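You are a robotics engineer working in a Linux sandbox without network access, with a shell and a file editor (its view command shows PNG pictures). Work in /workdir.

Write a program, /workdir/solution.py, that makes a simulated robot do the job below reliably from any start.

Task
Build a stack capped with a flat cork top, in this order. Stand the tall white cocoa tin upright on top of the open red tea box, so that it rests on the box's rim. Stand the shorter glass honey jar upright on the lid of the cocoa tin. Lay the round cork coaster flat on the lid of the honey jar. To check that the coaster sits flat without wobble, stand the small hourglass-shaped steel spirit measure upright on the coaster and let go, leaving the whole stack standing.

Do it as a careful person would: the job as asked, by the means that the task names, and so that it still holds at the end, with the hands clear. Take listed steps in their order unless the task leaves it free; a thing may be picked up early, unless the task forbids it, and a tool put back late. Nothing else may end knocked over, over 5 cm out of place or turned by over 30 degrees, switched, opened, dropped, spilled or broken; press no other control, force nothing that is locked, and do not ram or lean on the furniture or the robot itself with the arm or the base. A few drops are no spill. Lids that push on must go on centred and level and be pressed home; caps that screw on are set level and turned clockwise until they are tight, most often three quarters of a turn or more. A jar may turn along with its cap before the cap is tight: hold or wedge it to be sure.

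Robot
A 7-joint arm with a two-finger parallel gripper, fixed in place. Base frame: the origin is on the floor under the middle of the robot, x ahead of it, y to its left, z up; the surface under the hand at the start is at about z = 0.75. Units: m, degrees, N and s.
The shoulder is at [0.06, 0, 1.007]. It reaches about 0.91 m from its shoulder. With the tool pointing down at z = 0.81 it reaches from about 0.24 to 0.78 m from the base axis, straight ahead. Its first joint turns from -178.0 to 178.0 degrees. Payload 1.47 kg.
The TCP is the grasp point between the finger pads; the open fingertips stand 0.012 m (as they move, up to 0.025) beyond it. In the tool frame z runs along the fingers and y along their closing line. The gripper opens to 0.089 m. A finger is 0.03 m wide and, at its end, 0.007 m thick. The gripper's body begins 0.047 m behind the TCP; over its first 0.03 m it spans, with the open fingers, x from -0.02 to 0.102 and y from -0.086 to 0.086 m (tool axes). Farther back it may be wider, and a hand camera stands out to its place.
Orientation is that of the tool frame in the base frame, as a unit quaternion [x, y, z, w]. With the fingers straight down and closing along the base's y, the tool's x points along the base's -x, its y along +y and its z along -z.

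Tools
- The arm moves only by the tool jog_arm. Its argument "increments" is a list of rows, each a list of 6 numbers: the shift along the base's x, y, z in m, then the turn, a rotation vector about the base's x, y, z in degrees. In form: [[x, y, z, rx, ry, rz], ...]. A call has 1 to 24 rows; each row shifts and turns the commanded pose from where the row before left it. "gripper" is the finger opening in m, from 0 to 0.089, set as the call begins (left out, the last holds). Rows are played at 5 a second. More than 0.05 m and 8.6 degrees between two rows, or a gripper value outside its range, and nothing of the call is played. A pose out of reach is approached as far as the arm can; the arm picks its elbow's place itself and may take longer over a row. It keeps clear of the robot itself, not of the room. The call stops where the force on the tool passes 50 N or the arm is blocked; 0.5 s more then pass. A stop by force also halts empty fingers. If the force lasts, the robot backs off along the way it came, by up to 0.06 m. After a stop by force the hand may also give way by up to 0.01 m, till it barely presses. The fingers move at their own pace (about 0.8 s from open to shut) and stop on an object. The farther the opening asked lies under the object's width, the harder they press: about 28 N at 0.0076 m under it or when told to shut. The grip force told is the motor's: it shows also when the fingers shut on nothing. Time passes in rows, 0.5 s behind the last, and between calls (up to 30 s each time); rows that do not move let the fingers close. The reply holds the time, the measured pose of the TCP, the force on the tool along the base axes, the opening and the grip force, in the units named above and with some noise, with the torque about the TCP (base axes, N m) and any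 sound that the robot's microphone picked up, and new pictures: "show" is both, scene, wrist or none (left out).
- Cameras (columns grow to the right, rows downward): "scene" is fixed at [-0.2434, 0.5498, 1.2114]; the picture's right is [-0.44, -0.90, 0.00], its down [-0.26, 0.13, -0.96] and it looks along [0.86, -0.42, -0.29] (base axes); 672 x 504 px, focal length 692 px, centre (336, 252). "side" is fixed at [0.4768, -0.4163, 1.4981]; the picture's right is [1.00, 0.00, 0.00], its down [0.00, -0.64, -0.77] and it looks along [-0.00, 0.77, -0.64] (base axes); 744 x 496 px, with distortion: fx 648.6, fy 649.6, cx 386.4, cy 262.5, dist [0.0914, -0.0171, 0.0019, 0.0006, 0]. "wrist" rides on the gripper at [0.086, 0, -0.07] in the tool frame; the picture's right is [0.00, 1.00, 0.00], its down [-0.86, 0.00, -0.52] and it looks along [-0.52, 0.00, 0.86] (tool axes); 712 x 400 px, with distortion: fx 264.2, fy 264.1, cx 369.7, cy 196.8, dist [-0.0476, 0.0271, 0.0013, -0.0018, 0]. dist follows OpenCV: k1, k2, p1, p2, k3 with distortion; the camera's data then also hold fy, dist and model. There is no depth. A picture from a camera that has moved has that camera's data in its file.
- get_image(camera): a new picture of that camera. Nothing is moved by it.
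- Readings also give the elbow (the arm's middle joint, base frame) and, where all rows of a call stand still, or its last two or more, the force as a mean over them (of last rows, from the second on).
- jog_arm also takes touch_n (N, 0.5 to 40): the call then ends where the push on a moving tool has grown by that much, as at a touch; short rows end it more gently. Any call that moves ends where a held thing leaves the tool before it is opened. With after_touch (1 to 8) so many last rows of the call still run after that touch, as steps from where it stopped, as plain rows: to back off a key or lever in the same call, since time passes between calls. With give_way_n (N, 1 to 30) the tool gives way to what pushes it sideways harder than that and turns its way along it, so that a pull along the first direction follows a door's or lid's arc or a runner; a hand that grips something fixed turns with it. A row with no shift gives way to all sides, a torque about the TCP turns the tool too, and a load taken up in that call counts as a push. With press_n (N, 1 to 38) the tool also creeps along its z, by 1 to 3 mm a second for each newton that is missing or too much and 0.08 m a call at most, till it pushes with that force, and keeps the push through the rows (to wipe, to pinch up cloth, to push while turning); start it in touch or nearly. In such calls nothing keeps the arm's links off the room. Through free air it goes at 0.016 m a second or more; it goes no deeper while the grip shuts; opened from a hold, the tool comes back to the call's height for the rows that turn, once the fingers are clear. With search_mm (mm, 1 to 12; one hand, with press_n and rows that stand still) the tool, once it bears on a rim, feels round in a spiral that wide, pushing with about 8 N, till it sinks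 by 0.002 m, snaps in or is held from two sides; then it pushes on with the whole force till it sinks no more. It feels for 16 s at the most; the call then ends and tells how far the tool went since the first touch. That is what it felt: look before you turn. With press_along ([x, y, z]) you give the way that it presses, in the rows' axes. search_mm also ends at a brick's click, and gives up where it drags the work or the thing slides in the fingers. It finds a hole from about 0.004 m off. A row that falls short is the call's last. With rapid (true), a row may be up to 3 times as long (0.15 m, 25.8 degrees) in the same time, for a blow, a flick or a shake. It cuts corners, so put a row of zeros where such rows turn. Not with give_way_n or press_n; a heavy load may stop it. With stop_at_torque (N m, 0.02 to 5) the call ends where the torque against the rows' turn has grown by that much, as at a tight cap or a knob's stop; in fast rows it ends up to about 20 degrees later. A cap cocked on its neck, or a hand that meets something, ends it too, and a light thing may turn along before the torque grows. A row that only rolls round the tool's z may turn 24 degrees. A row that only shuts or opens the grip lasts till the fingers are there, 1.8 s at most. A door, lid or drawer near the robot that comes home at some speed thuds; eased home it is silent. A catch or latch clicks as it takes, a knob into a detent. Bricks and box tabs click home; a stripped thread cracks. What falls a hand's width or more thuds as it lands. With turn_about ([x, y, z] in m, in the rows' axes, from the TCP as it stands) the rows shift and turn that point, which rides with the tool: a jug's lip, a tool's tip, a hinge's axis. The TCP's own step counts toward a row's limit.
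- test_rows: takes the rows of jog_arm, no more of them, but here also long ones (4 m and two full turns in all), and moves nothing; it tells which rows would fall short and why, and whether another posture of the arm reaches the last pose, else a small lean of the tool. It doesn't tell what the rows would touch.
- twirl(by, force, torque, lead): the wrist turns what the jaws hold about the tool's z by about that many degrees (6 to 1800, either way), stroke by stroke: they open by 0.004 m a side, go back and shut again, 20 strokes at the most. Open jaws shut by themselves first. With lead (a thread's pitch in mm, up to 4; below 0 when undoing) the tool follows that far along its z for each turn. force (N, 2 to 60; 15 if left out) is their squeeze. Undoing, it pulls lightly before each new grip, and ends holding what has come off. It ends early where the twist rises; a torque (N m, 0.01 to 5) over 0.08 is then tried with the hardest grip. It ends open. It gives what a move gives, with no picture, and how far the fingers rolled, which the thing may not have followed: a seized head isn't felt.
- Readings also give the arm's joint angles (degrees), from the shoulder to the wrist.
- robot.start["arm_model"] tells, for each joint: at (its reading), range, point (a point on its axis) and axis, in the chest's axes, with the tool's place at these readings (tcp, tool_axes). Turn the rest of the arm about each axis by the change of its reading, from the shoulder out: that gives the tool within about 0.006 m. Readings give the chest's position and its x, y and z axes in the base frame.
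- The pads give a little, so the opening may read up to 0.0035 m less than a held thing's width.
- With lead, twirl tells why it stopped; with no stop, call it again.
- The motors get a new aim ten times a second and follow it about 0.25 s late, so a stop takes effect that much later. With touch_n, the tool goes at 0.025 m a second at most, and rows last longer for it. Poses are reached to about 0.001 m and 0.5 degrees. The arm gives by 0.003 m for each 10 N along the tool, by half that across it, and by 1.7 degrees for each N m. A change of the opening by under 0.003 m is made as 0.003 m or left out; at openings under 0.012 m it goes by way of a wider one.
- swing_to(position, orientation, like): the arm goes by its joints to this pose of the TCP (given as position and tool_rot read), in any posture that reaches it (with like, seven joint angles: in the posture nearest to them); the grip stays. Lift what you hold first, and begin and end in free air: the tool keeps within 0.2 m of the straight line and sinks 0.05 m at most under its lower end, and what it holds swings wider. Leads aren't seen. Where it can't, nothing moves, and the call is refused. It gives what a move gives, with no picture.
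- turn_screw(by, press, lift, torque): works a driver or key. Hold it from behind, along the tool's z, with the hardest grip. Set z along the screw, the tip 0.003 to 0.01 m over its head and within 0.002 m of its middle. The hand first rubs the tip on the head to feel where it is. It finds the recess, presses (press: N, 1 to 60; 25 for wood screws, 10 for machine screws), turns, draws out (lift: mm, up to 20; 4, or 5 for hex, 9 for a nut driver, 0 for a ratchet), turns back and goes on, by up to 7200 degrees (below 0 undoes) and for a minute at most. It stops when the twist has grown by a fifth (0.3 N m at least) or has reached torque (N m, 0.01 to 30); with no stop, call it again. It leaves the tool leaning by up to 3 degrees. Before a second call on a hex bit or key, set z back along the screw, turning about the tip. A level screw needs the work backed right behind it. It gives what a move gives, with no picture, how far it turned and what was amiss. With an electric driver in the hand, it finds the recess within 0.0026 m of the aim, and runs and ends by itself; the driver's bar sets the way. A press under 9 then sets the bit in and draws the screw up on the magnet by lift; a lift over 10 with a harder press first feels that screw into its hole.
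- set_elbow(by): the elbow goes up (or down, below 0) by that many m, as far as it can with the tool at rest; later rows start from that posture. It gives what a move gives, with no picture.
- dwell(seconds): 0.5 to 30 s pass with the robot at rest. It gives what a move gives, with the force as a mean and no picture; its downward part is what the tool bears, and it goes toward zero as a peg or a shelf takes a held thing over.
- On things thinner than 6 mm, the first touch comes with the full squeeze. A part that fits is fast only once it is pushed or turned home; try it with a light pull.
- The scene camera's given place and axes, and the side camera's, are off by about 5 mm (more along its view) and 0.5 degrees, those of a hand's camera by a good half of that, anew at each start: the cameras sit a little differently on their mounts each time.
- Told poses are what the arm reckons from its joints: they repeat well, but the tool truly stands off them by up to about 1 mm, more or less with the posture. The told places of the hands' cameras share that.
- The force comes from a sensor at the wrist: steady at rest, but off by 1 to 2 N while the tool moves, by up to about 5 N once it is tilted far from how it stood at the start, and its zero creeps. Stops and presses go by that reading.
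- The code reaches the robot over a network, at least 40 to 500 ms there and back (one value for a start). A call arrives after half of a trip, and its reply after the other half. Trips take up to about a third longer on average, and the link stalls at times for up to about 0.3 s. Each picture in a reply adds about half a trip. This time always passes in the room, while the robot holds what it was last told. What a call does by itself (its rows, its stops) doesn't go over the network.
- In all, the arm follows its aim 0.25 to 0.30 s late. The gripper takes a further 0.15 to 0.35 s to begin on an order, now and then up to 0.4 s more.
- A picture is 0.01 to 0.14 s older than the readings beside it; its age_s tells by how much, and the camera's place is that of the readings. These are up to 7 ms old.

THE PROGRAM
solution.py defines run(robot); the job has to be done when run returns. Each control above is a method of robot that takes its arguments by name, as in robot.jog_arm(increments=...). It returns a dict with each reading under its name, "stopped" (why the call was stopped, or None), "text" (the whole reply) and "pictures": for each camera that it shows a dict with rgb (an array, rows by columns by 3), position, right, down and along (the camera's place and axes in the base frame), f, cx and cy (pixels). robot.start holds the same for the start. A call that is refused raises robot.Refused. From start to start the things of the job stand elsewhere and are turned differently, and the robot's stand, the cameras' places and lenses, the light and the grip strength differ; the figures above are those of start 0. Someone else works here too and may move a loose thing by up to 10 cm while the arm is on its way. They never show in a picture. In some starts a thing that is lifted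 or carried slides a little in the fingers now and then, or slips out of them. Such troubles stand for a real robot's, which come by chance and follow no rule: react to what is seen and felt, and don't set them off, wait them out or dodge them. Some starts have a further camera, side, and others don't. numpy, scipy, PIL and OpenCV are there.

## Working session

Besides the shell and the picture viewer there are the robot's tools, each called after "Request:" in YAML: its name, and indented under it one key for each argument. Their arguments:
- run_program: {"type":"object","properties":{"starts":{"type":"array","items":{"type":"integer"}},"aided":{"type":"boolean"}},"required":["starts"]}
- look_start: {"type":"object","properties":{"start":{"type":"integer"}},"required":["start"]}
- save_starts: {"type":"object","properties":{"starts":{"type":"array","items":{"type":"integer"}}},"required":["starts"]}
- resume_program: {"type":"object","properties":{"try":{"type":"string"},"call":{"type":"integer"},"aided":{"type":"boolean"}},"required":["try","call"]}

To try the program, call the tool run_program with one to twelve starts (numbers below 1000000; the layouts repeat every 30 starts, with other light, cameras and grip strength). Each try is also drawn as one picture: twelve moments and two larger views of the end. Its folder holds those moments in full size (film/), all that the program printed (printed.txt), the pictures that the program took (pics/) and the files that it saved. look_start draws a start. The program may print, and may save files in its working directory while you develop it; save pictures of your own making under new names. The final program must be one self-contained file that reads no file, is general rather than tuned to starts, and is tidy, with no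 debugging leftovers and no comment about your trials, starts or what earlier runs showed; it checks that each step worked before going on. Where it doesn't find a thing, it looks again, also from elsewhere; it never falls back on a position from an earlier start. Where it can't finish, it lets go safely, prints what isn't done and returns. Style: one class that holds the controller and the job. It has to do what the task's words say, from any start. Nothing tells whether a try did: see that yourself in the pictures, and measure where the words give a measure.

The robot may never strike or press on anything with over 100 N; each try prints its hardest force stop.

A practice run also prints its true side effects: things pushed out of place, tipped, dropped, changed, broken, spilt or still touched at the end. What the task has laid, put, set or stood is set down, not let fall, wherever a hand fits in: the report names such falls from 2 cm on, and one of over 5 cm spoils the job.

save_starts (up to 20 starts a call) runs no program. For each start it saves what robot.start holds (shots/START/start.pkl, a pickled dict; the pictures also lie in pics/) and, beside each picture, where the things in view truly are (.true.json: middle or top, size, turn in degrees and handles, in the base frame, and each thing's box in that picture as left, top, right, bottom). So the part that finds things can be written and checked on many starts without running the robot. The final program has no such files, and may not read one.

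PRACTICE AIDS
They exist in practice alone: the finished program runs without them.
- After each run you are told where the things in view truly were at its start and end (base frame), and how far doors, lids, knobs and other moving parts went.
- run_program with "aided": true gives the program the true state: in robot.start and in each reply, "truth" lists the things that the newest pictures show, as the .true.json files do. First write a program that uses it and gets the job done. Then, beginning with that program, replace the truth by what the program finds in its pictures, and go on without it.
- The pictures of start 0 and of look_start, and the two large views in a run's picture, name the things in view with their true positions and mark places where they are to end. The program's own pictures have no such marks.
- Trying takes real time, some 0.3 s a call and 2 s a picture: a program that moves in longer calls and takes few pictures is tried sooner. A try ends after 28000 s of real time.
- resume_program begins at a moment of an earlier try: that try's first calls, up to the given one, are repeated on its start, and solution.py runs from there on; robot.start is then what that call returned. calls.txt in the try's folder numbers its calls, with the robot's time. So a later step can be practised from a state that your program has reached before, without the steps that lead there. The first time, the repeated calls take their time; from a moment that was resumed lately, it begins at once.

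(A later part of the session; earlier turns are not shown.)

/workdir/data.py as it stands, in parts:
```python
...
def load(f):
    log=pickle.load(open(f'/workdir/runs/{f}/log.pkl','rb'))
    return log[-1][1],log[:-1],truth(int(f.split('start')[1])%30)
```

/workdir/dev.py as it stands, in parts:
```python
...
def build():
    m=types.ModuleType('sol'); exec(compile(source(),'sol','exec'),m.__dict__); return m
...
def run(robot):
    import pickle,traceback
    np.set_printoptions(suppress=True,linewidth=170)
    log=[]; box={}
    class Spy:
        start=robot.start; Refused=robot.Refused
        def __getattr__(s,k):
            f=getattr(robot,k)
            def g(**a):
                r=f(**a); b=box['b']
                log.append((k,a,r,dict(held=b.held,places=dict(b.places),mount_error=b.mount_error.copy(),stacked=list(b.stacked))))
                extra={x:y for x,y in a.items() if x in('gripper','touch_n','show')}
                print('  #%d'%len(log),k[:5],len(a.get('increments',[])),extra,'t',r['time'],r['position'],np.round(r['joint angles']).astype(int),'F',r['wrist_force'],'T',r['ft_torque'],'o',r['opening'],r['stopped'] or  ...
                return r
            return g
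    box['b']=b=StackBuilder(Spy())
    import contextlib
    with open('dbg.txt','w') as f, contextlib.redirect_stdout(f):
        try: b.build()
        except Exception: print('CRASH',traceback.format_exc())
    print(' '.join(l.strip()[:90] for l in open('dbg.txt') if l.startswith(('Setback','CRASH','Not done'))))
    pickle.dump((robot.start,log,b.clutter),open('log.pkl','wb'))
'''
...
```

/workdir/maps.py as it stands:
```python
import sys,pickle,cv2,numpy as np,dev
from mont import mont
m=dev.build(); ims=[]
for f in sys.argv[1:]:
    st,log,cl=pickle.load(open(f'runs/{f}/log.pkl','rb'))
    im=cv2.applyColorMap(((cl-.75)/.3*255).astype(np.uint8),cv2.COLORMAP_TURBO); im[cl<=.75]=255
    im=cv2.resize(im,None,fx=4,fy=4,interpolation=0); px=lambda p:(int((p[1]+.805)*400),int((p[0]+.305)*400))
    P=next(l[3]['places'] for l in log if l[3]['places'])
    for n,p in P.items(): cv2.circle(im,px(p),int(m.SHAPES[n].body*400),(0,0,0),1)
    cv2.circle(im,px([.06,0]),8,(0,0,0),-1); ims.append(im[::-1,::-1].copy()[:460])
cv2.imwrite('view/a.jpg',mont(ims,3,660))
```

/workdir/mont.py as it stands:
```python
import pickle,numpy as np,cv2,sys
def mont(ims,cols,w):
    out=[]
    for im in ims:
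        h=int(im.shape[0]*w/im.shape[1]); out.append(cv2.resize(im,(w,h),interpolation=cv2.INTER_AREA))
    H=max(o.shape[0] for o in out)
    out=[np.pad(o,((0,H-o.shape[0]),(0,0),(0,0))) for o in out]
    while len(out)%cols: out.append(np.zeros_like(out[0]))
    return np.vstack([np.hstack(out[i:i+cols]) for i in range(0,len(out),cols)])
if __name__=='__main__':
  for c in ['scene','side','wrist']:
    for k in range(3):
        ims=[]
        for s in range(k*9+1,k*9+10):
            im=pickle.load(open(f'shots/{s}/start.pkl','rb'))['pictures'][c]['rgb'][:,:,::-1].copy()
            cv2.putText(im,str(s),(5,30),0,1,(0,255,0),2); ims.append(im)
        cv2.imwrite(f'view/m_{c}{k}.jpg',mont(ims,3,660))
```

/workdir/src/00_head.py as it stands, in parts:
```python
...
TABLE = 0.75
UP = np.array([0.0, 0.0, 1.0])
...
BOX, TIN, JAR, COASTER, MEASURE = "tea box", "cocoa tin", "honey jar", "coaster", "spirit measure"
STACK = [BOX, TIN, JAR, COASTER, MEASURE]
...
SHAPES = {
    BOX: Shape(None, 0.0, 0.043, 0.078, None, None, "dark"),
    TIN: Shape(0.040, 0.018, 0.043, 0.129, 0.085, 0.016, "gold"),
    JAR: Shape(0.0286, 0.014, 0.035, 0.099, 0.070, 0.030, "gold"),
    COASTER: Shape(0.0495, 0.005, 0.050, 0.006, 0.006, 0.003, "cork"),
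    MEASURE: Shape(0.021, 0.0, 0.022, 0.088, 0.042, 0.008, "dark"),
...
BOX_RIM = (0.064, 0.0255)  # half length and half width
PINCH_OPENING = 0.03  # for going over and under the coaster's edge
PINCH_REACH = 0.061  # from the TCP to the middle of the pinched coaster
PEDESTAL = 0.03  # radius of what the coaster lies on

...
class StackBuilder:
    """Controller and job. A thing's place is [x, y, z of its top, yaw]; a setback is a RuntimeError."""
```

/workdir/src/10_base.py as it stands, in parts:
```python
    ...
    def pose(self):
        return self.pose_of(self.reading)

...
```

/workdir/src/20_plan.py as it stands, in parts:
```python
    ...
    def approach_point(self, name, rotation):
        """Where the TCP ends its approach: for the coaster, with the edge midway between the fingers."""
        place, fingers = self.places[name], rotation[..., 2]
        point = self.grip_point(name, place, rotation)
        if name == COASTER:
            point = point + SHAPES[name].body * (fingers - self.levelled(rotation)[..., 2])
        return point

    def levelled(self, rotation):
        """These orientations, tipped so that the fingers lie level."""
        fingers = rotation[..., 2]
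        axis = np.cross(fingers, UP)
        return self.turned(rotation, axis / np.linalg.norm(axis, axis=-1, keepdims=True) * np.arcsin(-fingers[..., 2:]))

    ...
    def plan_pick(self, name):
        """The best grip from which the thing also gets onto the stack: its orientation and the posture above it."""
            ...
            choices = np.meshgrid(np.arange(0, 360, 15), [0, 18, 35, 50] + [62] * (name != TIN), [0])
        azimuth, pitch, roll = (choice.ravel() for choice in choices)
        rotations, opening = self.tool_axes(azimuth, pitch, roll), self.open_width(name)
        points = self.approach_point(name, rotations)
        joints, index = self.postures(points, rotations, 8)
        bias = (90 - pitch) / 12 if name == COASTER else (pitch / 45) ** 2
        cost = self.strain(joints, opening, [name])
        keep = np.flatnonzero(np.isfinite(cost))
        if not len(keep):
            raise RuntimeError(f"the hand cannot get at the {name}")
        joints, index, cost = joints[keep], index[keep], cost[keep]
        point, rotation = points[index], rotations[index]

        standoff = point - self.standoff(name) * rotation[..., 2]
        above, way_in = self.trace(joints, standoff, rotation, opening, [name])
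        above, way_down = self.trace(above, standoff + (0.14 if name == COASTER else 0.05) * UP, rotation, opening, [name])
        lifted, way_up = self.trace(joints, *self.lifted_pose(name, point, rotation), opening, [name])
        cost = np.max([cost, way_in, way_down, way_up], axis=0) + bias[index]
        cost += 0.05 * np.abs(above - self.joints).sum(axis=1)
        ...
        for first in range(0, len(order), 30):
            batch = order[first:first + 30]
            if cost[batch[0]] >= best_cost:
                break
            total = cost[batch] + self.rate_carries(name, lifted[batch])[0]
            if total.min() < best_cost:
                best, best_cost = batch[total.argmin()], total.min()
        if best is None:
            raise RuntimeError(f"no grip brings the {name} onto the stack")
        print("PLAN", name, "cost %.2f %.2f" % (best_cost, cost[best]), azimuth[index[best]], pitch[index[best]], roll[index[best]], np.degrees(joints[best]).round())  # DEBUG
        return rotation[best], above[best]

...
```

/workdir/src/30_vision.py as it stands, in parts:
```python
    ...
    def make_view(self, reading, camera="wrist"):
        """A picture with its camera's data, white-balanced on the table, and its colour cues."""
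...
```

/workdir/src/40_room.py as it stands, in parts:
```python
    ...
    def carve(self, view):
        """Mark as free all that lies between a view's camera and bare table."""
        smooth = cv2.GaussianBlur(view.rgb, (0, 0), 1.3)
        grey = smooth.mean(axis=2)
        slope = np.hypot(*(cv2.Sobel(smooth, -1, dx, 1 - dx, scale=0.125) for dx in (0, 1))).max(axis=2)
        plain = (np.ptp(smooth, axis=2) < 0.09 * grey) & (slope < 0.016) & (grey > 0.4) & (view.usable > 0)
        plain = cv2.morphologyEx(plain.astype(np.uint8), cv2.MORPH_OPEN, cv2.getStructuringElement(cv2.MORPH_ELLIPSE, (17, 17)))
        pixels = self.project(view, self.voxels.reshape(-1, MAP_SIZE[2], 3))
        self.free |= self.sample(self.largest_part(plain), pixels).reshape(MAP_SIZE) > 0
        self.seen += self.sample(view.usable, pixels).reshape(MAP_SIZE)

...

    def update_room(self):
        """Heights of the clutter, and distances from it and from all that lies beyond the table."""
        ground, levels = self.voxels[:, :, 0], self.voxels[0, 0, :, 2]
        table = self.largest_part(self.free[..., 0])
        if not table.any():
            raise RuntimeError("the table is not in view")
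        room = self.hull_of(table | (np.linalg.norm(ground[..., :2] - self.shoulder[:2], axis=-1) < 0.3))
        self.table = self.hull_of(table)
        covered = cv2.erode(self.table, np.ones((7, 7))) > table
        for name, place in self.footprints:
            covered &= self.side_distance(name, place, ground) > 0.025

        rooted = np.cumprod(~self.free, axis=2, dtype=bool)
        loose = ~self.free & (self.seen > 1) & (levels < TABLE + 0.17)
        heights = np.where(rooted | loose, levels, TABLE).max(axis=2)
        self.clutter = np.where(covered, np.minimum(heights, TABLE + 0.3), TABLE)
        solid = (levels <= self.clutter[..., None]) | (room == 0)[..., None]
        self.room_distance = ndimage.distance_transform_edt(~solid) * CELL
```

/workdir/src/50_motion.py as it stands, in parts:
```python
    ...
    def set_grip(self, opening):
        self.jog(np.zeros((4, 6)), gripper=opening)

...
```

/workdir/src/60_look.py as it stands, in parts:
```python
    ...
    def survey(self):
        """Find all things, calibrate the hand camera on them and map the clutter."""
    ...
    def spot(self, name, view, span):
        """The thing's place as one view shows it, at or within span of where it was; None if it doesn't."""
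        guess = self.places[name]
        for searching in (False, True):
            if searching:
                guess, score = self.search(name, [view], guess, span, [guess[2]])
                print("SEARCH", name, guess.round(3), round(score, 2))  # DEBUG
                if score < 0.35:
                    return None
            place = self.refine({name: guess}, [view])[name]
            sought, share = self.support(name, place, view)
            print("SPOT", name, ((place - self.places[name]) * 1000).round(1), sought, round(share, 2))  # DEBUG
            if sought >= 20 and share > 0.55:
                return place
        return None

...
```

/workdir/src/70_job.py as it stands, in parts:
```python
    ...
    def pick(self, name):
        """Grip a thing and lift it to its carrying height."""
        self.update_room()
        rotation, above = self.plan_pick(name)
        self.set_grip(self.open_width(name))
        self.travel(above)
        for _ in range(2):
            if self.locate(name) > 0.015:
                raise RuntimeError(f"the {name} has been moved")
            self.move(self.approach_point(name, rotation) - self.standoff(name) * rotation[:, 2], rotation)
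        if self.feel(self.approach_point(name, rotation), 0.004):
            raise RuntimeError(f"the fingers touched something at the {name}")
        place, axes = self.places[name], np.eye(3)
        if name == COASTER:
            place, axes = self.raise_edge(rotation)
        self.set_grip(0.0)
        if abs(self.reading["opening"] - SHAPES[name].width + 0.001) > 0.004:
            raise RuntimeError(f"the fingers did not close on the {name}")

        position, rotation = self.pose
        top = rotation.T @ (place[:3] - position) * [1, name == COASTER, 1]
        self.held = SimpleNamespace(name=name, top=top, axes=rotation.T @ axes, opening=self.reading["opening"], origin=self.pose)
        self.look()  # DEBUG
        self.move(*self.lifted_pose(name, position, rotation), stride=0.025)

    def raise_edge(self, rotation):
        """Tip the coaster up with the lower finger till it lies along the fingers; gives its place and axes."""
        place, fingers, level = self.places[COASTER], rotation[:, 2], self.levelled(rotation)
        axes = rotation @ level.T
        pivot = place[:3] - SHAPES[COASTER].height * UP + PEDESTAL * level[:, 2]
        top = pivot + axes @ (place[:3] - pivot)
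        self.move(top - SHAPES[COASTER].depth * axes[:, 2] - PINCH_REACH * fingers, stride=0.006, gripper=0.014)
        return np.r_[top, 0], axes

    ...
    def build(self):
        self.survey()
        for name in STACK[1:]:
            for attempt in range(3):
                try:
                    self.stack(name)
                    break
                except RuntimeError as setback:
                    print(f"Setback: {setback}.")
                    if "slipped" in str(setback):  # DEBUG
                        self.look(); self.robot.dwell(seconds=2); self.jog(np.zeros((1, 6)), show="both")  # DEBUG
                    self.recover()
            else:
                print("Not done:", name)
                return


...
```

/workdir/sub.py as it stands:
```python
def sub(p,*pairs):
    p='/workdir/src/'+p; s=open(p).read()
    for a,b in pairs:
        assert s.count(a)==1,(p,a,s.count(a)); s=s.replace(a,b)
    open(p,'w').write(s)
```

Request:
run_program:
  starts: [0,1,3,5,6,8,10,11]

```text
start 0: the program ran to its end; ended at 274 s after 120 calls; force stops 0; side effects: jigger tipped; picture: runs/011_start0/film.png
truly, at the start (base frame, m): cocoa tin middle [0.549, 0.065, 0.813], turned 96.0 degrees; tea box middle [0.525, 0.235, 0.789], turned 8.0 degrees; honey jar middle [0.725, 0.469, 0.798], turned 70.0 degrees; lid middle [0.549, 0.065, 0.87], turned 96.0 degrees; coaster middle [0.516, 0.474, 0.815], turned -45.0 degrees; lid middle [0.725, 0.469, 0.842], turned 70.0 degrees; spirit measure middle [0.401, 0.364, 0.794], turned -80.0 degrees
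truly, at the end (base frame, m): cocoa tin middle [0.523, 0.235, 0.891], turned 96.0 degrees; tea box middle [0.525, 0.235, 0.789], turned 8.0 degrees; honey jar middle [0.522, 0.235, 1.005], turned 111.0 degrees; lid middle [0.523, 0.235, 0.948], turned 96.0 degrees; coaster middle [0.525, 0.233, 1.06], turned -64.0 degrees; lid middle [0.522, 0.235, 1.05], turned 111.0 degrees; spirit measure middle [0.453, 0.414, 0.77], turned -39.0 degrees; dial middle [0.516, 0.474, 0.798], turned to 0.0 degrees (shut 0.0, open 355.0); mug middle [0.3, 0.647, 0.797], turned 155.0 degrees; kitchen timer middle [0.516, 0.474, 0.767], turned -45.0 degrees; opened yoghurt bottle middle [0.47, 0.683, 0.799], turned 125.0 degrees; tall glass middle [0.24, 0.735, 0.825], turned -45.0 degrees; paper straw middle [0.171, 0.78, 0.858], turned -39.0 degrees; paper straw middle [0.177, 0.792, 0.858], turned -5.0 degrees; round glass middle [0.374, 0.771, 0.796], turned -45.0 degrees; crumpled foil lid middle [0.543, 0.66, 0.753], turned 7.0 degrees
truly, parts that move: dial turns from 0 (shut) to 355 (open) degrees: 0 at the start, 0 to 0 on the way, 0 at the end; syrup pump slides from 0 (shut) to 13 (open) mm: -0 at the start, -0 to -0 on the way, -0 at the end
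Setback: the spirit measure slipped out of the fingers. Setback: the spirit measure is not where it was. Setback: the spirit measure is not where it was. Not done: spirit measure

start 1: the program ran to its end; ended at 233 s after 107 calls; force stops 0; side effects: none; picture: runs/011_start1/film.png
truly, at the start (base frame, m): cocoa tin middle [0.401, -0.404, 0.813], turned 10.0 degrees; tea box middle [0.393, -0.209, 0.789], turned 90.0 degrees; honey jar middle [0.688, -0.081, 0.798], turned 176.0 degrees; lid middle [0.401, -0.404, 0.87], turned 10.0 degrees; coaster middle [0.55, 0.12, 0.815], turned -90.0 degrees; lid middle [0.688, -0.081, 0.842], turned 176.0 degrees; spirit measure middle [0.479, -0.009, 0.794], turned 170.0 degrees; blue ice cream ball middle [0.563, -0.27, 0.779], turned -10.0 degrees; green ice cream ball middle [0.581, -0.238, 0.779], turned -50.0 degrees; blue ice cream ball middle [0.58, -0.258, 0.767], turned 110.0 degrees; green ice cream ball middle [0.618, -0.238, 0.779], turned -90.0 degrees; green ice cream ball middle [0.578, -0.283, 0.767], turned 150.0 degrees; green ice cream ball middle [0.6, -0.245, 0.767], turned 70.0 degrees; small bowl middle [0.6, -0.27, 0.773], turned -90.0 degrees; bar spoon middle [0.475, -0.36, 0.754], turned 88.0 degrees; green ice cream ball middle [0.6, -0.27, 0.767], turned -90.0 degrees
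truly, at the end (base frame, m): cocoa tin middle [0.393, -0.213, 0.891], turned 10.0 degrees; tea box middle [0.393, -0.209, 0.789], turned 90.0 degrees; honey jar middle [0.393, -0.214, 1.005], turned 175.0 degrees; lid middle [0.393, -0.213, 0.948], turned 10.0 degrees; coaster middle [0.393, -0.213, 1.059], turned -150.0 degrees; lid middle [0.393, -0.214, 1.049], turned 175.0 degrees; spirit measure middle [0.392, -0.213, 1.106], turned 170.0 degrees
truly, parts that move: dial turns from 0 (shut) to 355 (open) degrees: 0 at the start, 0 to 0 on the way, 0 at the end; syrup pump slides from 0 (shut) to 13 (open) mm: -0 at the start, -0 to -0 on the way, -0 at the end

start 3: the program ran to its end; ended at 217 s after 100 calls; force stops 0; side effects: none; picture: runs/011_start3/film.png
truly, at the start (base frame, m): cocoa tin middle [0.641, -0.069, 0.813], turned 83.0 degrees; tea box middle [0.327, 0.228, 0.789], turned 156.0 degrees; honey jar middle [0.549, 0.207, 0.798], turned -21.0 degrees; lid middle [0.641, -0.069, 0.87], turned 83.0 degrees; coaster middle [0.481, 0.439, 0.815], turned -45.0 degrees; lid middle [0.549, 0.207, 0.842], turned -21.0 degrees; spirit measure middle [0.319, 0.424, 0.794], turned -31.0 degrees; dial middle [0.481, 0.439, 0.798], turned to 0.0 degrees (shut 0.0, open 355.0); kitchen timer middle [0.481, 0.439, 0.767], turned -45.0 degrees; mug middle [0.265, 0.612, 0.797], turned 155.0 degrees; opened yoghurt bottle middle [0.435, 0.647, 0.799], turned 125.0 degrees
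truly, at the end (base frame, m): cocoa tin middle [0.329, 0.228, 0.891], turned 143.0 degrees; tea box middle [0.327, 0.228, 0.789], turned 156.0 degrees; honey jar middle [0.329, 0.227, 1.005], turned -25.0 degrees; lid middle [0.329, 0.228, 0.948], turned 143.0 degrees; coaster middle [0.328, 0.232, 1.059], turned -45.0 degrees; lid middle [0.329, 0.227, 1.049], turned -25.0 degrees; spirit measure middle [0.328, 0.23, 1.106], turned -30.0 degrees
truly, parts that move: dial turns from 0 (shut) to 355 (open) degrees: 0 at the start, 0 to 0 on the way, 0 at the end; syrup pump slides from 0 (shut) to 13 (open) mm: -0 at the start, -0 to -0 on the way, -0 at the end

start 5: the program ran to its end; ended at 39 s after 24 calls; force stops 0; side effects: none; picture: runs/011_start5/film.png
truly, at the start (base frame, m): cocoa tin middle [0.389, -0.219, 0.813], turned 174.0 degrees; tea box middle [0.349, 0.109, 0.789], turned 13.0 degrees; honey jar middle [0.763, 0.014, 0.798], turned 64.0 degrees; lid middle [0.389, -0.219, 0.87], turned 174.0 degrees; coaster middle [0.6, 0.27, 0.815], turned -90.0 degrees; lid middle [0.763, 0.014, 0.842], turned 64.0 degrees; spirit measure middle [0.338, 0.228, 0.794], turned -12.0 degrees
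truly, at the end (base frame, m): cocoa tin middle [0.389, -0.219, 0.813], turned 174.0 degrees; tea box middle [0.349, 0.109, 0.789], turned 13.0 degrees; honey jar middle [0.763, 0.014, 0.798], turned 64.0 degrees; lid middle [0.389, -0.219, 0.87], turned 174.0 degrees; coaster middle [0.6, 0.27, 0.815], turned -90.0 degrees; lid middle [0.763, 0.014, 0.842], turned 64.0 degrees; spirit measure middle [0.338, 0.228, 0.794], turned -12.0 degrees; window handle middle [0.246, -0.599, 1.287], turned to 0.0 degrees (shut 0.0, open 90.0)
truly, parts that move: dial turns from 0 (shut) to 355 (open) degrees: 0 at the start, 0 to 0 on the way, 0 at the end; window handle turns from 0 (shut) to 90 (open) degrees: 0 at the start, 0 to 0 on the way, 0 at the end
Setback: no grip brings the cocoa tin onto the stack. Setback: no grip brings the cocoa tin onto the stack. Setback: no grip brings the cocoa tin onto the stack. CRASH Traceback (most recent call last):

start 6: the program ran to its end; ended at 56 s after 27 calls; force stops 0; side effects: none; picture: runs/011_start6/film.png
truly, at the start (base frame, m): cocoa tin middle [0.807, -0.067, 0.813], turned -123.0 degrees; tea box middle [0.487, 0.195, 0.789], turned 158.0 degrees; honey jar middle [0.727, 0.06, 0.798], turned -54.0 degrees; lid middle [0.807, -0.067, 0.87], turned -123.0 degrees; coaster middle [0.551, 0.439, 0.815], turned -45.0 degrees; lid middle [0.727, 0.06, 0.842], turned -54.0 degrees; spirit measure middle [0.45, 0.552, 0.794], turned 26.0 degrees; dial middle [0.551, 0.439, 0.798], turned to 0.0 degrees (shut 0.0, open 355.0); kitchen timer middle [0.551, 0.439, 0.767], turned -45.0 degrees
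truly, at the end (base frame, m): cocoa tin middle [0.807, -0.067, 0.813], turned -123.0 degrees; tea box middle [0.487, 0.195, 0.789], turned 158.0 degrees; honey jar middle [0.727, 0.06, 0.798], turned -54.0 degrees; lid middle [0.807, -0.067, 0.87], turned -123.0 degrees; coaster middle [0.551, 0.439, 0.815], turned -45.0 degrees; lid middle [0.727, 0.06, 0.842], turned -54.0 degrees; spirit measure middle [0.45, 0.552, 0.794], turned 26.0 degrees
truly, parts that move: dial turns from 0 (shut) to 355 (open) degrees: 0 at the start, 0 to 0 on the way, 0 at the end
Setback: no grip brings the cocoa tin onto the stack. Setback: no grip brings the cocoa tin onto the stack. Setback: no grip brings the cocoa tin onto the stack. CRASH Traceback (most recent call last):

start 8: the program ran to its end; ended at 228 s after 105 calls; force stops 0; side effects: none; picture: runs/011_start8/film.png
truly, at the start (base frame, m): cocoa tin middle [0.588, 0.173, 0.813], turned 71.0 degrees; tea box middle [0.336, 0.286, 0.789], turned 0.0 degrees; honey jar middle [0.678, 0.359, 0.798], turned 118.0 degrees; lid middle [0.588, 0.173, 0.87], turned 71.0 degrees; coaster middle [0.516, 0.474, 0.815], turned -45.0 degrees; lid middle [0.678, 0.359, 0.842], turned 118.0 degrees; spirit measure middle [0.469, 0.55, 0.794], turned 142.0 degrees
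truly, at the end (base frame, m): cocoa tin middle [0.337, 0.29, 0.891], turned 71.0 degrees; tea box middle [0.336, 0.286, 0.789], turned 0.0 degrees; honey jar middle [0.337, 0.293, 1.005], turned 118.0 degrees; lid middle [0.337, 0.29, 0.948], turned 71.0 degrees; coaster middle [0.337, 0.293, 1.059], turned -25.0 degrees; lid middle [0.337, 0.293, 1.049], turned 118.0 degrees; spirit measure middle [0.336, 0.293, 1.106], turned 142.0 degrees
truly, parts that move: dial turns from 0 (shut) to 355 (open) degrees: 0 at the start, 0 to 0 on the way, 0 at the end; syrup pump slides from 0 (shut) to 13 (open) mm: -0 at the start, -0 to -0 on the way, -0 at the end

start 10: the program ran to its end; ended at 215 s after 95 calls; force stops 0; side effects: none; picture: runs/011_start10/film.png
truly, at the start (base frame, m): cocoa tin middle [0.595, 0.013, 0.813], turned -73.0 degrees; tea box middle [0.498, 0.226, 0.789], turned -98.0 degrees; honey jar middle [0.661, 0.424, 0.798], turned -164.0 degrees; lid middle [0.595, 0.013, 0.87], turned -73.0 degrees; coaster middle [0.516, 0.474, 0.815], turned -45.0 degrees; lid middle [0.661, 0.424, 0.842], turned -164.0 degrees; spirit measure middle [0.316, 0.435, 0.794], turned 154.0 degrees; mug middle [0.301, 0.647, 0.797], turned 155.0 degrees
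truly, at the end (base frame, m): cocoa tin middle [0.498, 0.228, 0.891], turned -73.0 degrees; tea box middle [0.498, 0.226, 0.789], turned -98.0 degrees; honey jar middle [0.498, 0.227, 1.005], turned -165.0 degrees; lid middle [0.498, 0.228, 0.948], turned -73.0 degrees; coaster middle [0.602, 0.493, 0.753], turned -50.0 degrees; lid middle [0.498, 0.227, 1.05], turned -165.0 degrees; spirit measure middle [0.316, 0.435, 0.794], turned 154.0 degrees; dial middle [0.518, 0.475, 0.798], turned to 0.6 degrees (shut 0.0, open 355.0); kitchen timer middle [0.518, 0.475, 0.767], turned -46.0 degrees; mug middle [0.301, 0.647, 0.797], turned 155.0 degrees; opened yoghurt bottle middle [0.47, 0.682, 0.799], turned 125.0 degrees; crumpled foil lid middle [0.544, 0.66, 0.753], turned 7.0 degrees; foil lid of the white yoghurt bottle middle [0.72, 0.664, 0.846]; round glass middle [0.375, 0.771, 0.796], turned -45.0 degrees; white yoghurt bottle middle [0.719, 0.661, 0.799], turned 155.0 degrees; tall glass middle [0.24, 0.735, 0.825], turned -45.0 degrees
truly, parts that move: dial turns from 0 (shut) to 355 (open) degrees: 0 at the start, 0 to 0.6 on the way, 0.6 at the end; window handle turns from 0 (shut) to 90 (open) degrees: 0 at the start, 0 to 0 on the way, 0 at the end; syrup pump slides from 0 (shut) to 13 (open) mm: -0 at the start, -0 to -0 on the way, -0 at the end
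Setback: the arm was stopped (stopped in row 5: the held thing left the tool; the commande Setback: the arm was stopped (stopped in row 8: the held thing left the tool; the commande Setback: the fingers did not close on the coaster. Not done: coaster

start 11: the program ran to its end; ended at 199 s after 95 calls; force stops 0; side effects: none; picture: runs/011_start11/film.png
truly, at the start (base frame, m): cocoa tin middle [0.571, 0.082, 0.813], turned 108.0 degrees; tea box middle [0.49, 0.319, 0.789], turned 118.0 degrees; honey jar middle [0.684, 0.36, 0.798], turned -116.0 degrees; lid middle [0.571, 0.082, 0.87], turned 108.0 degrees; coaster middle [0.551, 0.439, 0.815], turned -45.0 degrees; lid middle [0.684, 0.36, 0.842], turned -116.0 degrees; spirit measure middle [0.322, 0.373, 0.794], turned -18.0 degrees
truly, at the end (base frame, m): cocoa tin middle [0.487, 0.323, 0.891], turned 108.0 degrees; tea box middle [0.49, 0.319, 0.789], turned 118.0 degrees; honey jar middle [0.49, 0.322, 1.005], turned -105.0 degrees; lid middle [0.487, 0.323, 0.948], turned 108.0 degrees; coaster middle [0.504, 0.505, 0.753], turned -43.0 degrees; lid middle [0.49, 0.322, 1.05], turned -105.0 degrees; spirit measure middle [0.322, 0.373, 0.794], turned -18.0 degrees; dial middle [0.551, 0.439, 0.798], turned to 0.0 degrees (shut 0.0, open 355.0); green ice cream ball middle [0.827, 0.207, 0.779], turned -5.0 degrees; blue ice cream ball middle [0.836, 0.172, 0.779], turned 35.0 degrees; kitchen timer middle [0.551, 0.439, 0.767], turned -45.0 degrees; green ice cream ball middle [0.853, 0.234, 0.779], turned -45.0 degrees; blue ice cream ball middle [0.84, 0.193, 0.767], turned 155.0 degrees; green ice cream ball middle [0.845, 0.216, 0.767], turned 115.0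 degrees; small bowl middle [0.863, 0.198, 0.773], turned -45.0 degrees; green ice cream ball middle [0.857, 0.174, 0.767], turned -165.0 degrees
truly, parts that move: dial turns from 0 (shut) to 355 (open) degrees: 0 at the start, 0 to 0 on the way, 0 at the end
Setback: the arm was stopped (stopped in row 7: the held thing left the tool; the commande Setback: the fingers did not close on the coaster. Setback: the coaster is not where it was. Not done: coaster
```

```bash
cd /workdir && cat > show.sh <<'E'
# show.sh run from to
grep -v -e NOTE -e TRAVEL runs/$1/dbg.txt | sed 's/; the commanded pose.*//; s/the force on the tool changed by as much as was asked/touch/; s/ \[[- 0-9]*\] F/ F/; s/ T \[[^]]*\]//; s/jog_a //' | awk -v a="$2" -v b="$3" '$0~a{f=1} f&&$0~b{print;exit} f' | cut -c1-150
E
chmod +x show.sh; ./show.sh 011_start0 "PLAN spirit" "Setback" | tail -12; echo; ./show.sh 011_start10 "PLAN coaster" "did not close" | grep -v swing; echo; ./show.sh 011_start11 "PLAN coaster" "Setback"| grep -v swing; python3 maps.py 011_start5 011_start6 011_start0 011_start10 011_start11 011_start8
```

```text
  #82 swing 0 {} t 197.4 [0.382, 0.3524, 0.9506] F [-0.8, -0.2, -0.4] o 0.0883  
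  #83 1 {'show': 'wrist'} t 198.5 [0.3817, 0.3523, 0.9511] F [-0.9, -0.3, -0.7] o 0.0883  
SPOT spirit measure [ 0.2 -0.6  0.  -0.1] 64 1.0
  #84 4 {} t 200.7 [0.3817, 0.3527, 0.9005] F [-0.6, -0.5, -0.5] o 0.0883  
  #85 1 {'show': 'wrist'} t 201.9 [0.3817, 0.3526, 0.9007] F [-0.6, -0.4, -0.5] o 0.0883  
SPOT spirit measure [-0.2 -0.1  0.  -0.1] 64 1.0
  #86 2 {} t 203.7 [0.3818, 0.3526, 0.9008] F [-0.6, -0.4, -0.4] o 0.0883  
  #87 19 {'touch_n': 3} t 208.4 [0.4008, 0.3634, 0.8289] F [-0.4, -0.6, -0.7] o 0.0883  
  #88 4 {'gripper': 0.0} t 211.2 [0.4007, 0.3633, 0.8291] F [-0.5, -0.6, -0.7] o 0.0416  
  #89 1 {'show': 'wrist'} t 212.4 [0.4007, 0.3633, 0.8291] F [-0.5, -0.3, -0.5] o 0.0416  
  #90 23 {} t 215.5 [0.4004, 0.3627, 0.9604] F [-0.6, -0.5, -1.2] o 0.0007 stopped in row 10: the held thing left the tool
Setback: the spirit measure slipped out of the fingers.

PLAN coaster cost 5.58 5.50 350 57 90 [  71.   38.   -7.  101.  -73.   54. -140.]
  #60 4 {'gripper': 0.03} t 141.7 [0.4741, 0.2138, 1.1115] F [0.4, 0.2, -0.5] o 0.03  
  #63 1 {'show': 'wrist'} t 148.0 [0.425, 0.49, 0.9818] F [0.1, 0.2, -0.1] o 0.03  
SPOT coaster [ 0.2  0.1  0.  -0.2] 64 1.0
  #64 7 {} t 150.7 [0.4264, 0.4902, 0.8424] F [0.0, 0.0, -0.4] o 0.03  
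  #65 1 {'show': 'wrist'} t 151.8 [0.4261, 0.4901, 0.8424] F [-0.1, 0.1, -0.3] o 0.03  
SPOT coaster [ 0.3  0.2  0.  -0.5] 51 0.96
  #66 2 {} t 153.4 [0.4261, 0.4901, 0.8423] F [0.0, 0.1, -0.2] o 0.03  
  #67 10 {'touch_n': 3} t 156.3 [0.4588, 0.4844, 0.82] F [-0.3, 0.3, -0.3] o 0.03  
  #68 13 {'gripper': 0.014} t 158.5 [0.462, 0.4837, 0.8314] F [0.0, -0.1, -0.3] o 0.0144 stopped in row 5: the held thing left the tool
Setback: the arm was stopped (stopped in row 5: the held thing left the tool
  #69 4 {'gripper': 0.03} t 160.6 [0.4621, 0.4836, 0.8309] F [0.0, 0.1, -0.3] o 0.0304  
  #70 4 {} t 162.3 [0.4121, 0.4922, 0.8651] F [0.0, 0.1, -0.5] o 0.0304  
  #71 4 {} t 164.0 [0.4122, 0.4919, 0.9247] F [-0.2, 0.0, -0.6] o 0.0304  
PLAN coaster cost 5.28 5.23 350 57 90 [  60.   38.    7.  101.  -80.   60. -139.]
  #72 4 {'gripper': 0.03} t 167.0 [0.4121, 0.4921, 0.9245] F [-0.2, 0.1, -0.4] o 0.0304  
  #74 1 {'show': 'wrist'} t 169.6 [0.4261, 0.4904, 0.9823] F [-0.2, 0.2, -0.4] o 0.0304  
SPOT coaster [ 2.2 -1.1  0.  -4.4] 64 1.0
  #75 8 {} t 172.5 [0.4274, 0.4895, 0.8425] F [-0.1, 0.2, 0.0] o 0.0304  
  #76 1 {'show': 'wrist'} t 173.6 [0.4279, 0.4896, 0.8418] F [-0.2, 0.2, -0.2] o 0.0304  
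SPOT coaster [0.1 0.4 0.  0.2] 51 0.86
  #77 2 {} t 175.3 [0.4288, 0.4889, 0.8428] F [-0.3, 0.1, -0.2] o 0.0304  
  #78 10 {'touch_n': 3} t 178.2 [0.462, 0.4838, 0.821] F [-0.3, 0.2, -0.5] o 0.0304  
  #79 13 {'gripper': 0.014} t 181.3 [0.4705, 0.4827, 0.8482] F [0.1, 0.2, -0.3] o 0.014 stopped in row 8: the held thing left the tool
Setback: the arm was stopped (stopped in row 8: the held thing left the tool
  #80 4 {'gripper': 0.03} t 183.4 [0.4704, 0.4828, 0.848] F [0.0, 0.3, -0.4] o 0.03  
  #81 4 {} t 185.2 [0.4204, 0.4918, 0.8813] F [0.2, 0.1, -0.4] o 0.03  
  #82 4 {} t 186.9 [0.4211, 0.4912, 0.9413] F [0.1, 0.1, -0.4] o 0.03  
PLAN coaster cost 5.35 5.17 30 57 90 [  51.   25.   -2.  120. -140.   26. -115.]
  #83 4 {'gripper': 0.03} t 189.7 [0.4212, 0.4913, 0.9409] F [0.0, 0.2, -0.3] o 0.03  
  #86 1 {'show': 'wrist'} t 194.3 [0.4392, 0.4273, 0.9821] F [0.1, 0.0, 0.0] o 0.03  
SPOT coaster [  6.5  -1.6   0.  -84.8] 64 1.0
  #87 8 {} t 197.2 [0.4459, 0.4249, 0.8423] F [-0.3, 0.1, -0.3] o 0.03  
  #88 1 {'show': 'wrist'} t 198.3 [0.4459, 0.4249, 0.8428] F [-0.4, 0.2, -0.3] o 0.03  
SPOT coaster [-0.3 -0.2  0.   1.6] 50 0.82
  #89 2 {} t 200.0 [0.4462, 0.4251, 0.8421] F [-0.2, 0.0, -0.4] o 0.03  
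  #90 10 {'touch_n': 3} t 202.9 [0.4738, 0.4426, 0.82] F [-0.4, 0.2, -0.1] o 0.03  
  #91 13 {'gripper': 0.014} t 206.8 [0.4869, 0.4492, 0.8632] F [-0.3, 0.0, -0.3] o 0.014  
  #92 4 {'gripper': 0.0} t 209.5 [0.4868, 0.4493, 0.8631] F [-0.2, 0.1, -0.4] o 0.0  
Setback: the fingers did not close on the coaster.

PLAN coaster cost 4.13 4.09 120 57 90 [ 15.  55.   7.  71.  52.  76. -34.]
  #60 4 {'gripper': 0.03} t 133.2 [0.4574, 0.3224, 1.1217] F [0.2, 0.1, -0.4] o 0.03  
  #63 1 {'show': 'wrist'} t 137.9 [0.5975, 0.3588, 0.9828] F [0.4, 1.2, 0.9] o 0.03  
SPOT coaster [ 0.  -0.4  0.   0.8] 64 1.0
  #64 8 {} t 140.7 [0.5964, 0.3583, 0.842] F [0.5, 0.8, 1.0] o 0.03  
  #65 1 {'show': 'wrist'} t 141.8 [0.5965, 0.3581, 0.8423] F [0.4, 1.0, 1.0] o 0.03  
SPOT coaster [ 0.3 -0.2  0.   0.7] 51 0.86
  #66 2 {} t 143.6 [0.5979, 0.3577, 0.8423] F [0.3, 1.1, 1.1] o 0.03  
  #67 11 {'touch_n': 3} t 146.7 [0.5801, 0.388, 0.8206] F [0.3, 1.1, 1.0] o 0.03  
  #68 13 {'gripper': 0.014} t 149.0 [0.5771, 0.393, 0.8397] F [0.3, 0.7, 1.2] o 0.016 stopped in row 7: the held thing left the tool
Setback: the arm was stopped (stopped in row 7: the held thing left the tool
```

View /workdir/view/a.jpg

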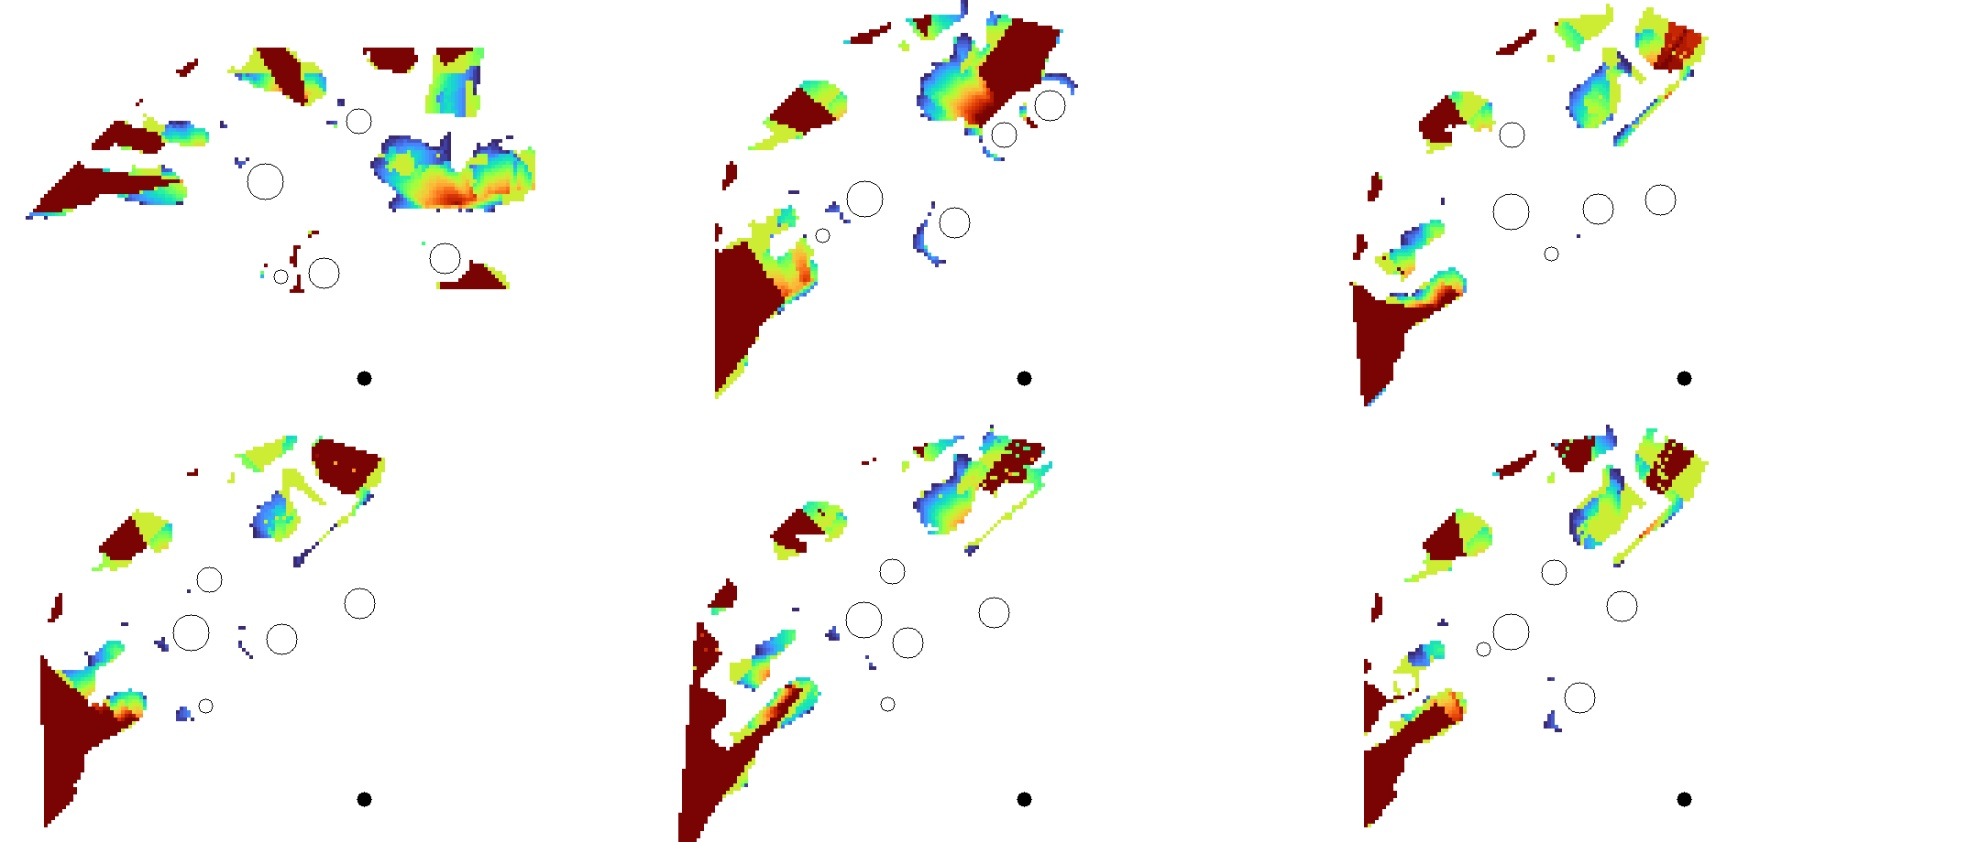

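```bash
cd /workdir && python3 - <<'E'
from sub import sub
sub('40_room.py',("(slope < 0.016) & (grey > 0.4)","(slope < 0.026) & (grey > 0.35)"),("(17, 17)","(13, 13)"),
("def update_room(self):","def update_room(self, tallest=0.3):"),
("self.clutter = np.where(covered, np.minimum(heights, TABLE + 0.3), TABLE)","self.clutter = ndimage.grey_opening(np.where(covered, np.minimum(heights, TABLE + tallest), TABLE), 3)"))
sub('00_head.py',("PINCH_OPENING = 0.03 ","PINCH_OPENING = 0.036 "),("PEDESTAL = 0.03 ","PEDESTAL = 0.025 "))
sub('20_plan.py',("point = point + SHAPES[name].body * (fingers - self.levelled(rotation)[..., 2])","point = point + SHAPES[name].body * (fingers - self.levelled(rotation)[..., 2]) + 0.007 * UP"),
("for the coaster, with the edge midway between the fingers","for the coaster, with the edge just over the lower finger"),
("""        if not len(keep):
            raise RuntimeError(f"the hand cannot get at the {name}")
""","""        if not len(keep):
            return None
"""),
("""            raise RuntimeError(f"no grip brings the {name} onto the stack")
""","""            return None
"""))
sub('70_job.py',("""        self.update_room()
        rotation, above = self.plan_pick(name)
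""","""        for tallest in (0.3, 0.11, 0.05):
            self.update_room(tallest)
            plan = self.plan_pick(name)
            if plan:
                break
            print("NOPLAN", tallest)  # DEBUG
        else:
            raise RuntimeError(f"no grip brings the {name} onto the stack")
        rotation, above = plan
"""),
("""        place, axes = self.places[name], np.eye(3)
        if name == COASTER:
            place, axes = self.raise_edge(rotation)
        self.set_grip(0.0)
""","""        self.set_grip(0.0)
        place, axes = self.raise_edge(rotation) if name == COASTER else (self.places[name], np.eye(3))
"""),
("stride=0.006, gripper=0.014)","stride=0.008)"),
("Tip the coaster up with the lower finger till","Raise the pinched edge of the coaster till"),
("""        self.survey()
        for name in STACK[1:]:
""","""        if not self.places:  # DEBUG
            self.survey()  # DEBUG
        for name in STACK[len(self.stacked):]:
"""))
s=open('dev.py').read()
s=s.replace("""    box['b']=b=StackBuilder(Spy())
""","""    import os,json
    if 'arm_model' not in robot.start or robot.start['time']>0:
        cfg=json.load(open('/workdir/resume.json')); st,old,_=pickle.load(open('/workdir/runs/%s/log.pkl'%cfg['try'],'rb'))
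        Spy.start=st; box['b']=b=StackBuilder(Spy()); log+=old[:cfg['call']]
        b.mount_error=log[-1][3]['mount_error']
        for k,a,r,s in log:
            b.held=s['held']
            b.footprints+=[(n,p) for n,p in s['places'].items() if not any(p is q for _,q in b.footprints)]
            if 'wrist' in r['pictures']: b.carve(b.make_view(r))
        b.places=dict(s['places']); b.stacked=list(s['stacked']); b.reading=robot.start; b.update_room()
        if cfg.get('code'): exec(cfg['code'],globals(),dict(b=b))
    else: box['b']=b=StackBuilder(Spy())
""").replace("pickle.dump((robot.start,log","pickle.dump((Spy.start,log")
open('dev.py','w').write(s)
E
python3 dev.py; echo '{"try":"011_start10","call":60}' > resume.json
cat > remap.py <<'E'
import sys,pickle,cv2,numpy as np,dev,types
from mont import mont
m=dev.build(); ims=[]
for f in sys.argv[1:]:
    st,log,cl=pickle.load(open(f'runs/{f}/log.pkl','rb')); b=m.StackBuilder(types.SimpleNamespace(start=st))
    for k,a,r,s in log:
        if s['places']: break
        if 'wrist' in r['pictures']: b.carve(b.make_view(r))
    P=s['places']; b.footprints=list(P.items()); b.update_room(); cl=b.clutter
    im=cv2.applyColorMap(((cl-.75)/.3*255).astype(np.uint8),cv2.COLORMAP_TURBO); im[cl<=.75]=255
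    im=cv2.resize(im,None,fx=4,fy=4,interpolation=0); px=lambda p:(int((p[1]+.805)*400),int((p[0]+.305)*400))
    for n,p in P.items(): cv2.circle(im,px(p),int(m.SHAPES[n].body*400),(0,0,0),1)
    cv2.circle(im,px([.06,0]),8,(0,0,0),-1); ims.append(im[::-1,::-1].copy()[:460])
cv2.imwrite('view/a.jpg',mont(ims,3,500))
E
python3 remap.py 011_start0 011_start10 011_start11 011_start8 011_start1 011_start3
```

```text
(no output)
```

View /workdir/view/a.jpg

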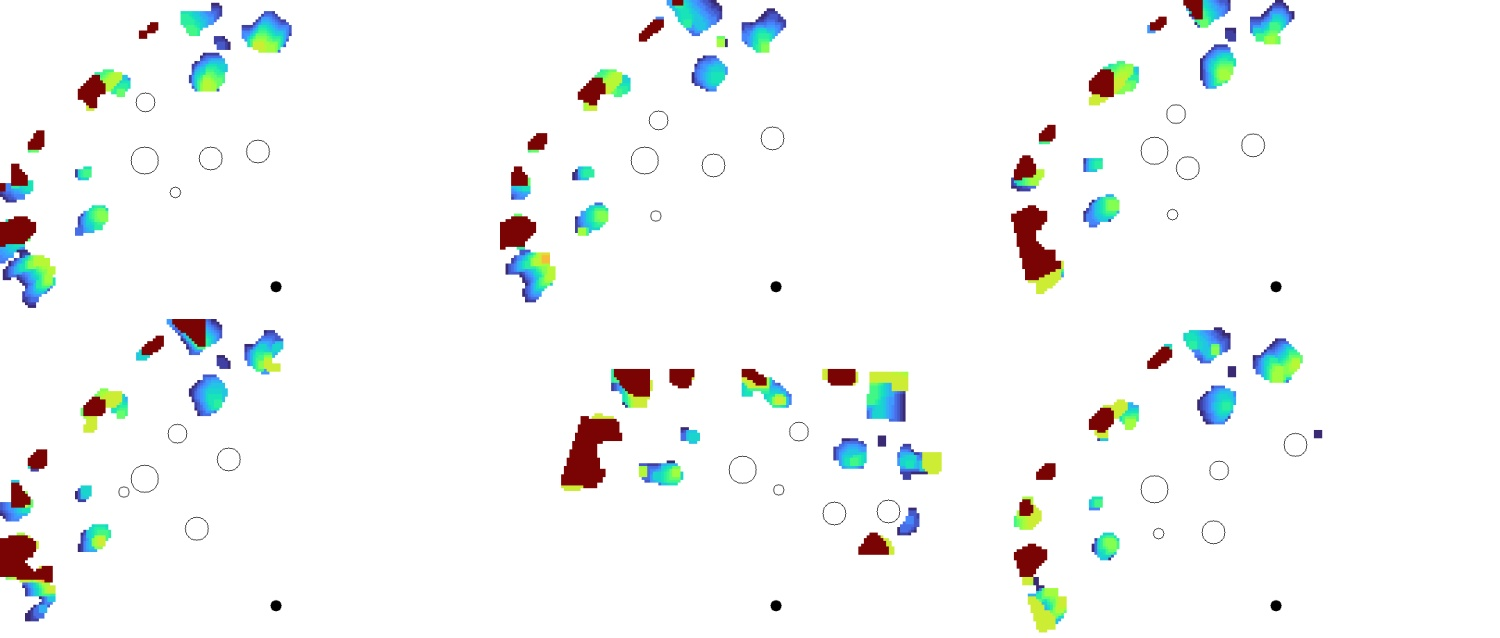

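Request:
resume_program:
  try: "011_start10"
  call: 60

```text
start 10: the program ran to its end; ended at 247 s after 44 calls; force stops 0; side effects: none; picture: runs/012_start10/film.png
truly, at the start (base frame, m): cocoa tin middle [0.595, 0.013, 0.813], turned -73.0 degrees; tea box middle [0.498, 0.226, 0.789], turned -98.0 degrees; honey jar middle [0.661, 0.424, 0.798], turned -164.0 degrees; lid middle [0.595, 0.013, 0.87], turned -73.0 degrees; coaster middle [0.516, 0.474, 0.815], turned -45.0 degrees; lid middle [0.661, 0.424, 0.842], turned -164.0 degrees; spirit measure middle [0.316, 0.435, 0.794], turned 154.0 degrees; mug middle [0.301, 0.647, 0.797], turned 155.0 degrees
truly, at the end (base frame, m): cocoa tin middle [0.498, 0.228, 0.891], turned -73.0 degrees; tea box middle [0.498, 0.226, 0.789], turned -98.0 degrees; honey jar middle [0.498, 0.227, 1.005], turned -165.0 degrees; lid middle [0.498, 0.228, 0.948], turned -73.0 degrees; coaster middle [0.502, 0.225, 1.059], turned -46.0 degrees; lid middle [0.498, 0.227, 1.049], turned -165.0 degrees; spirit measure middle [0.503, 0.226, 1.106], turned 154.0 degrees
truly, parts that move: dial turns from 0 (shut) to 355 (open) degrees: 0 at the start, 0 to 0 on the way, 0 at the end; window handle turns from 0 (shut) to 90 (open) degrees: 0 at the start, 0 to 0 on the way, 0 at the end; syrup pump slides from 0 (shut) to 13 (open) mm: -0 at the start, -0 to -0 on the way, -0 at the end
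```

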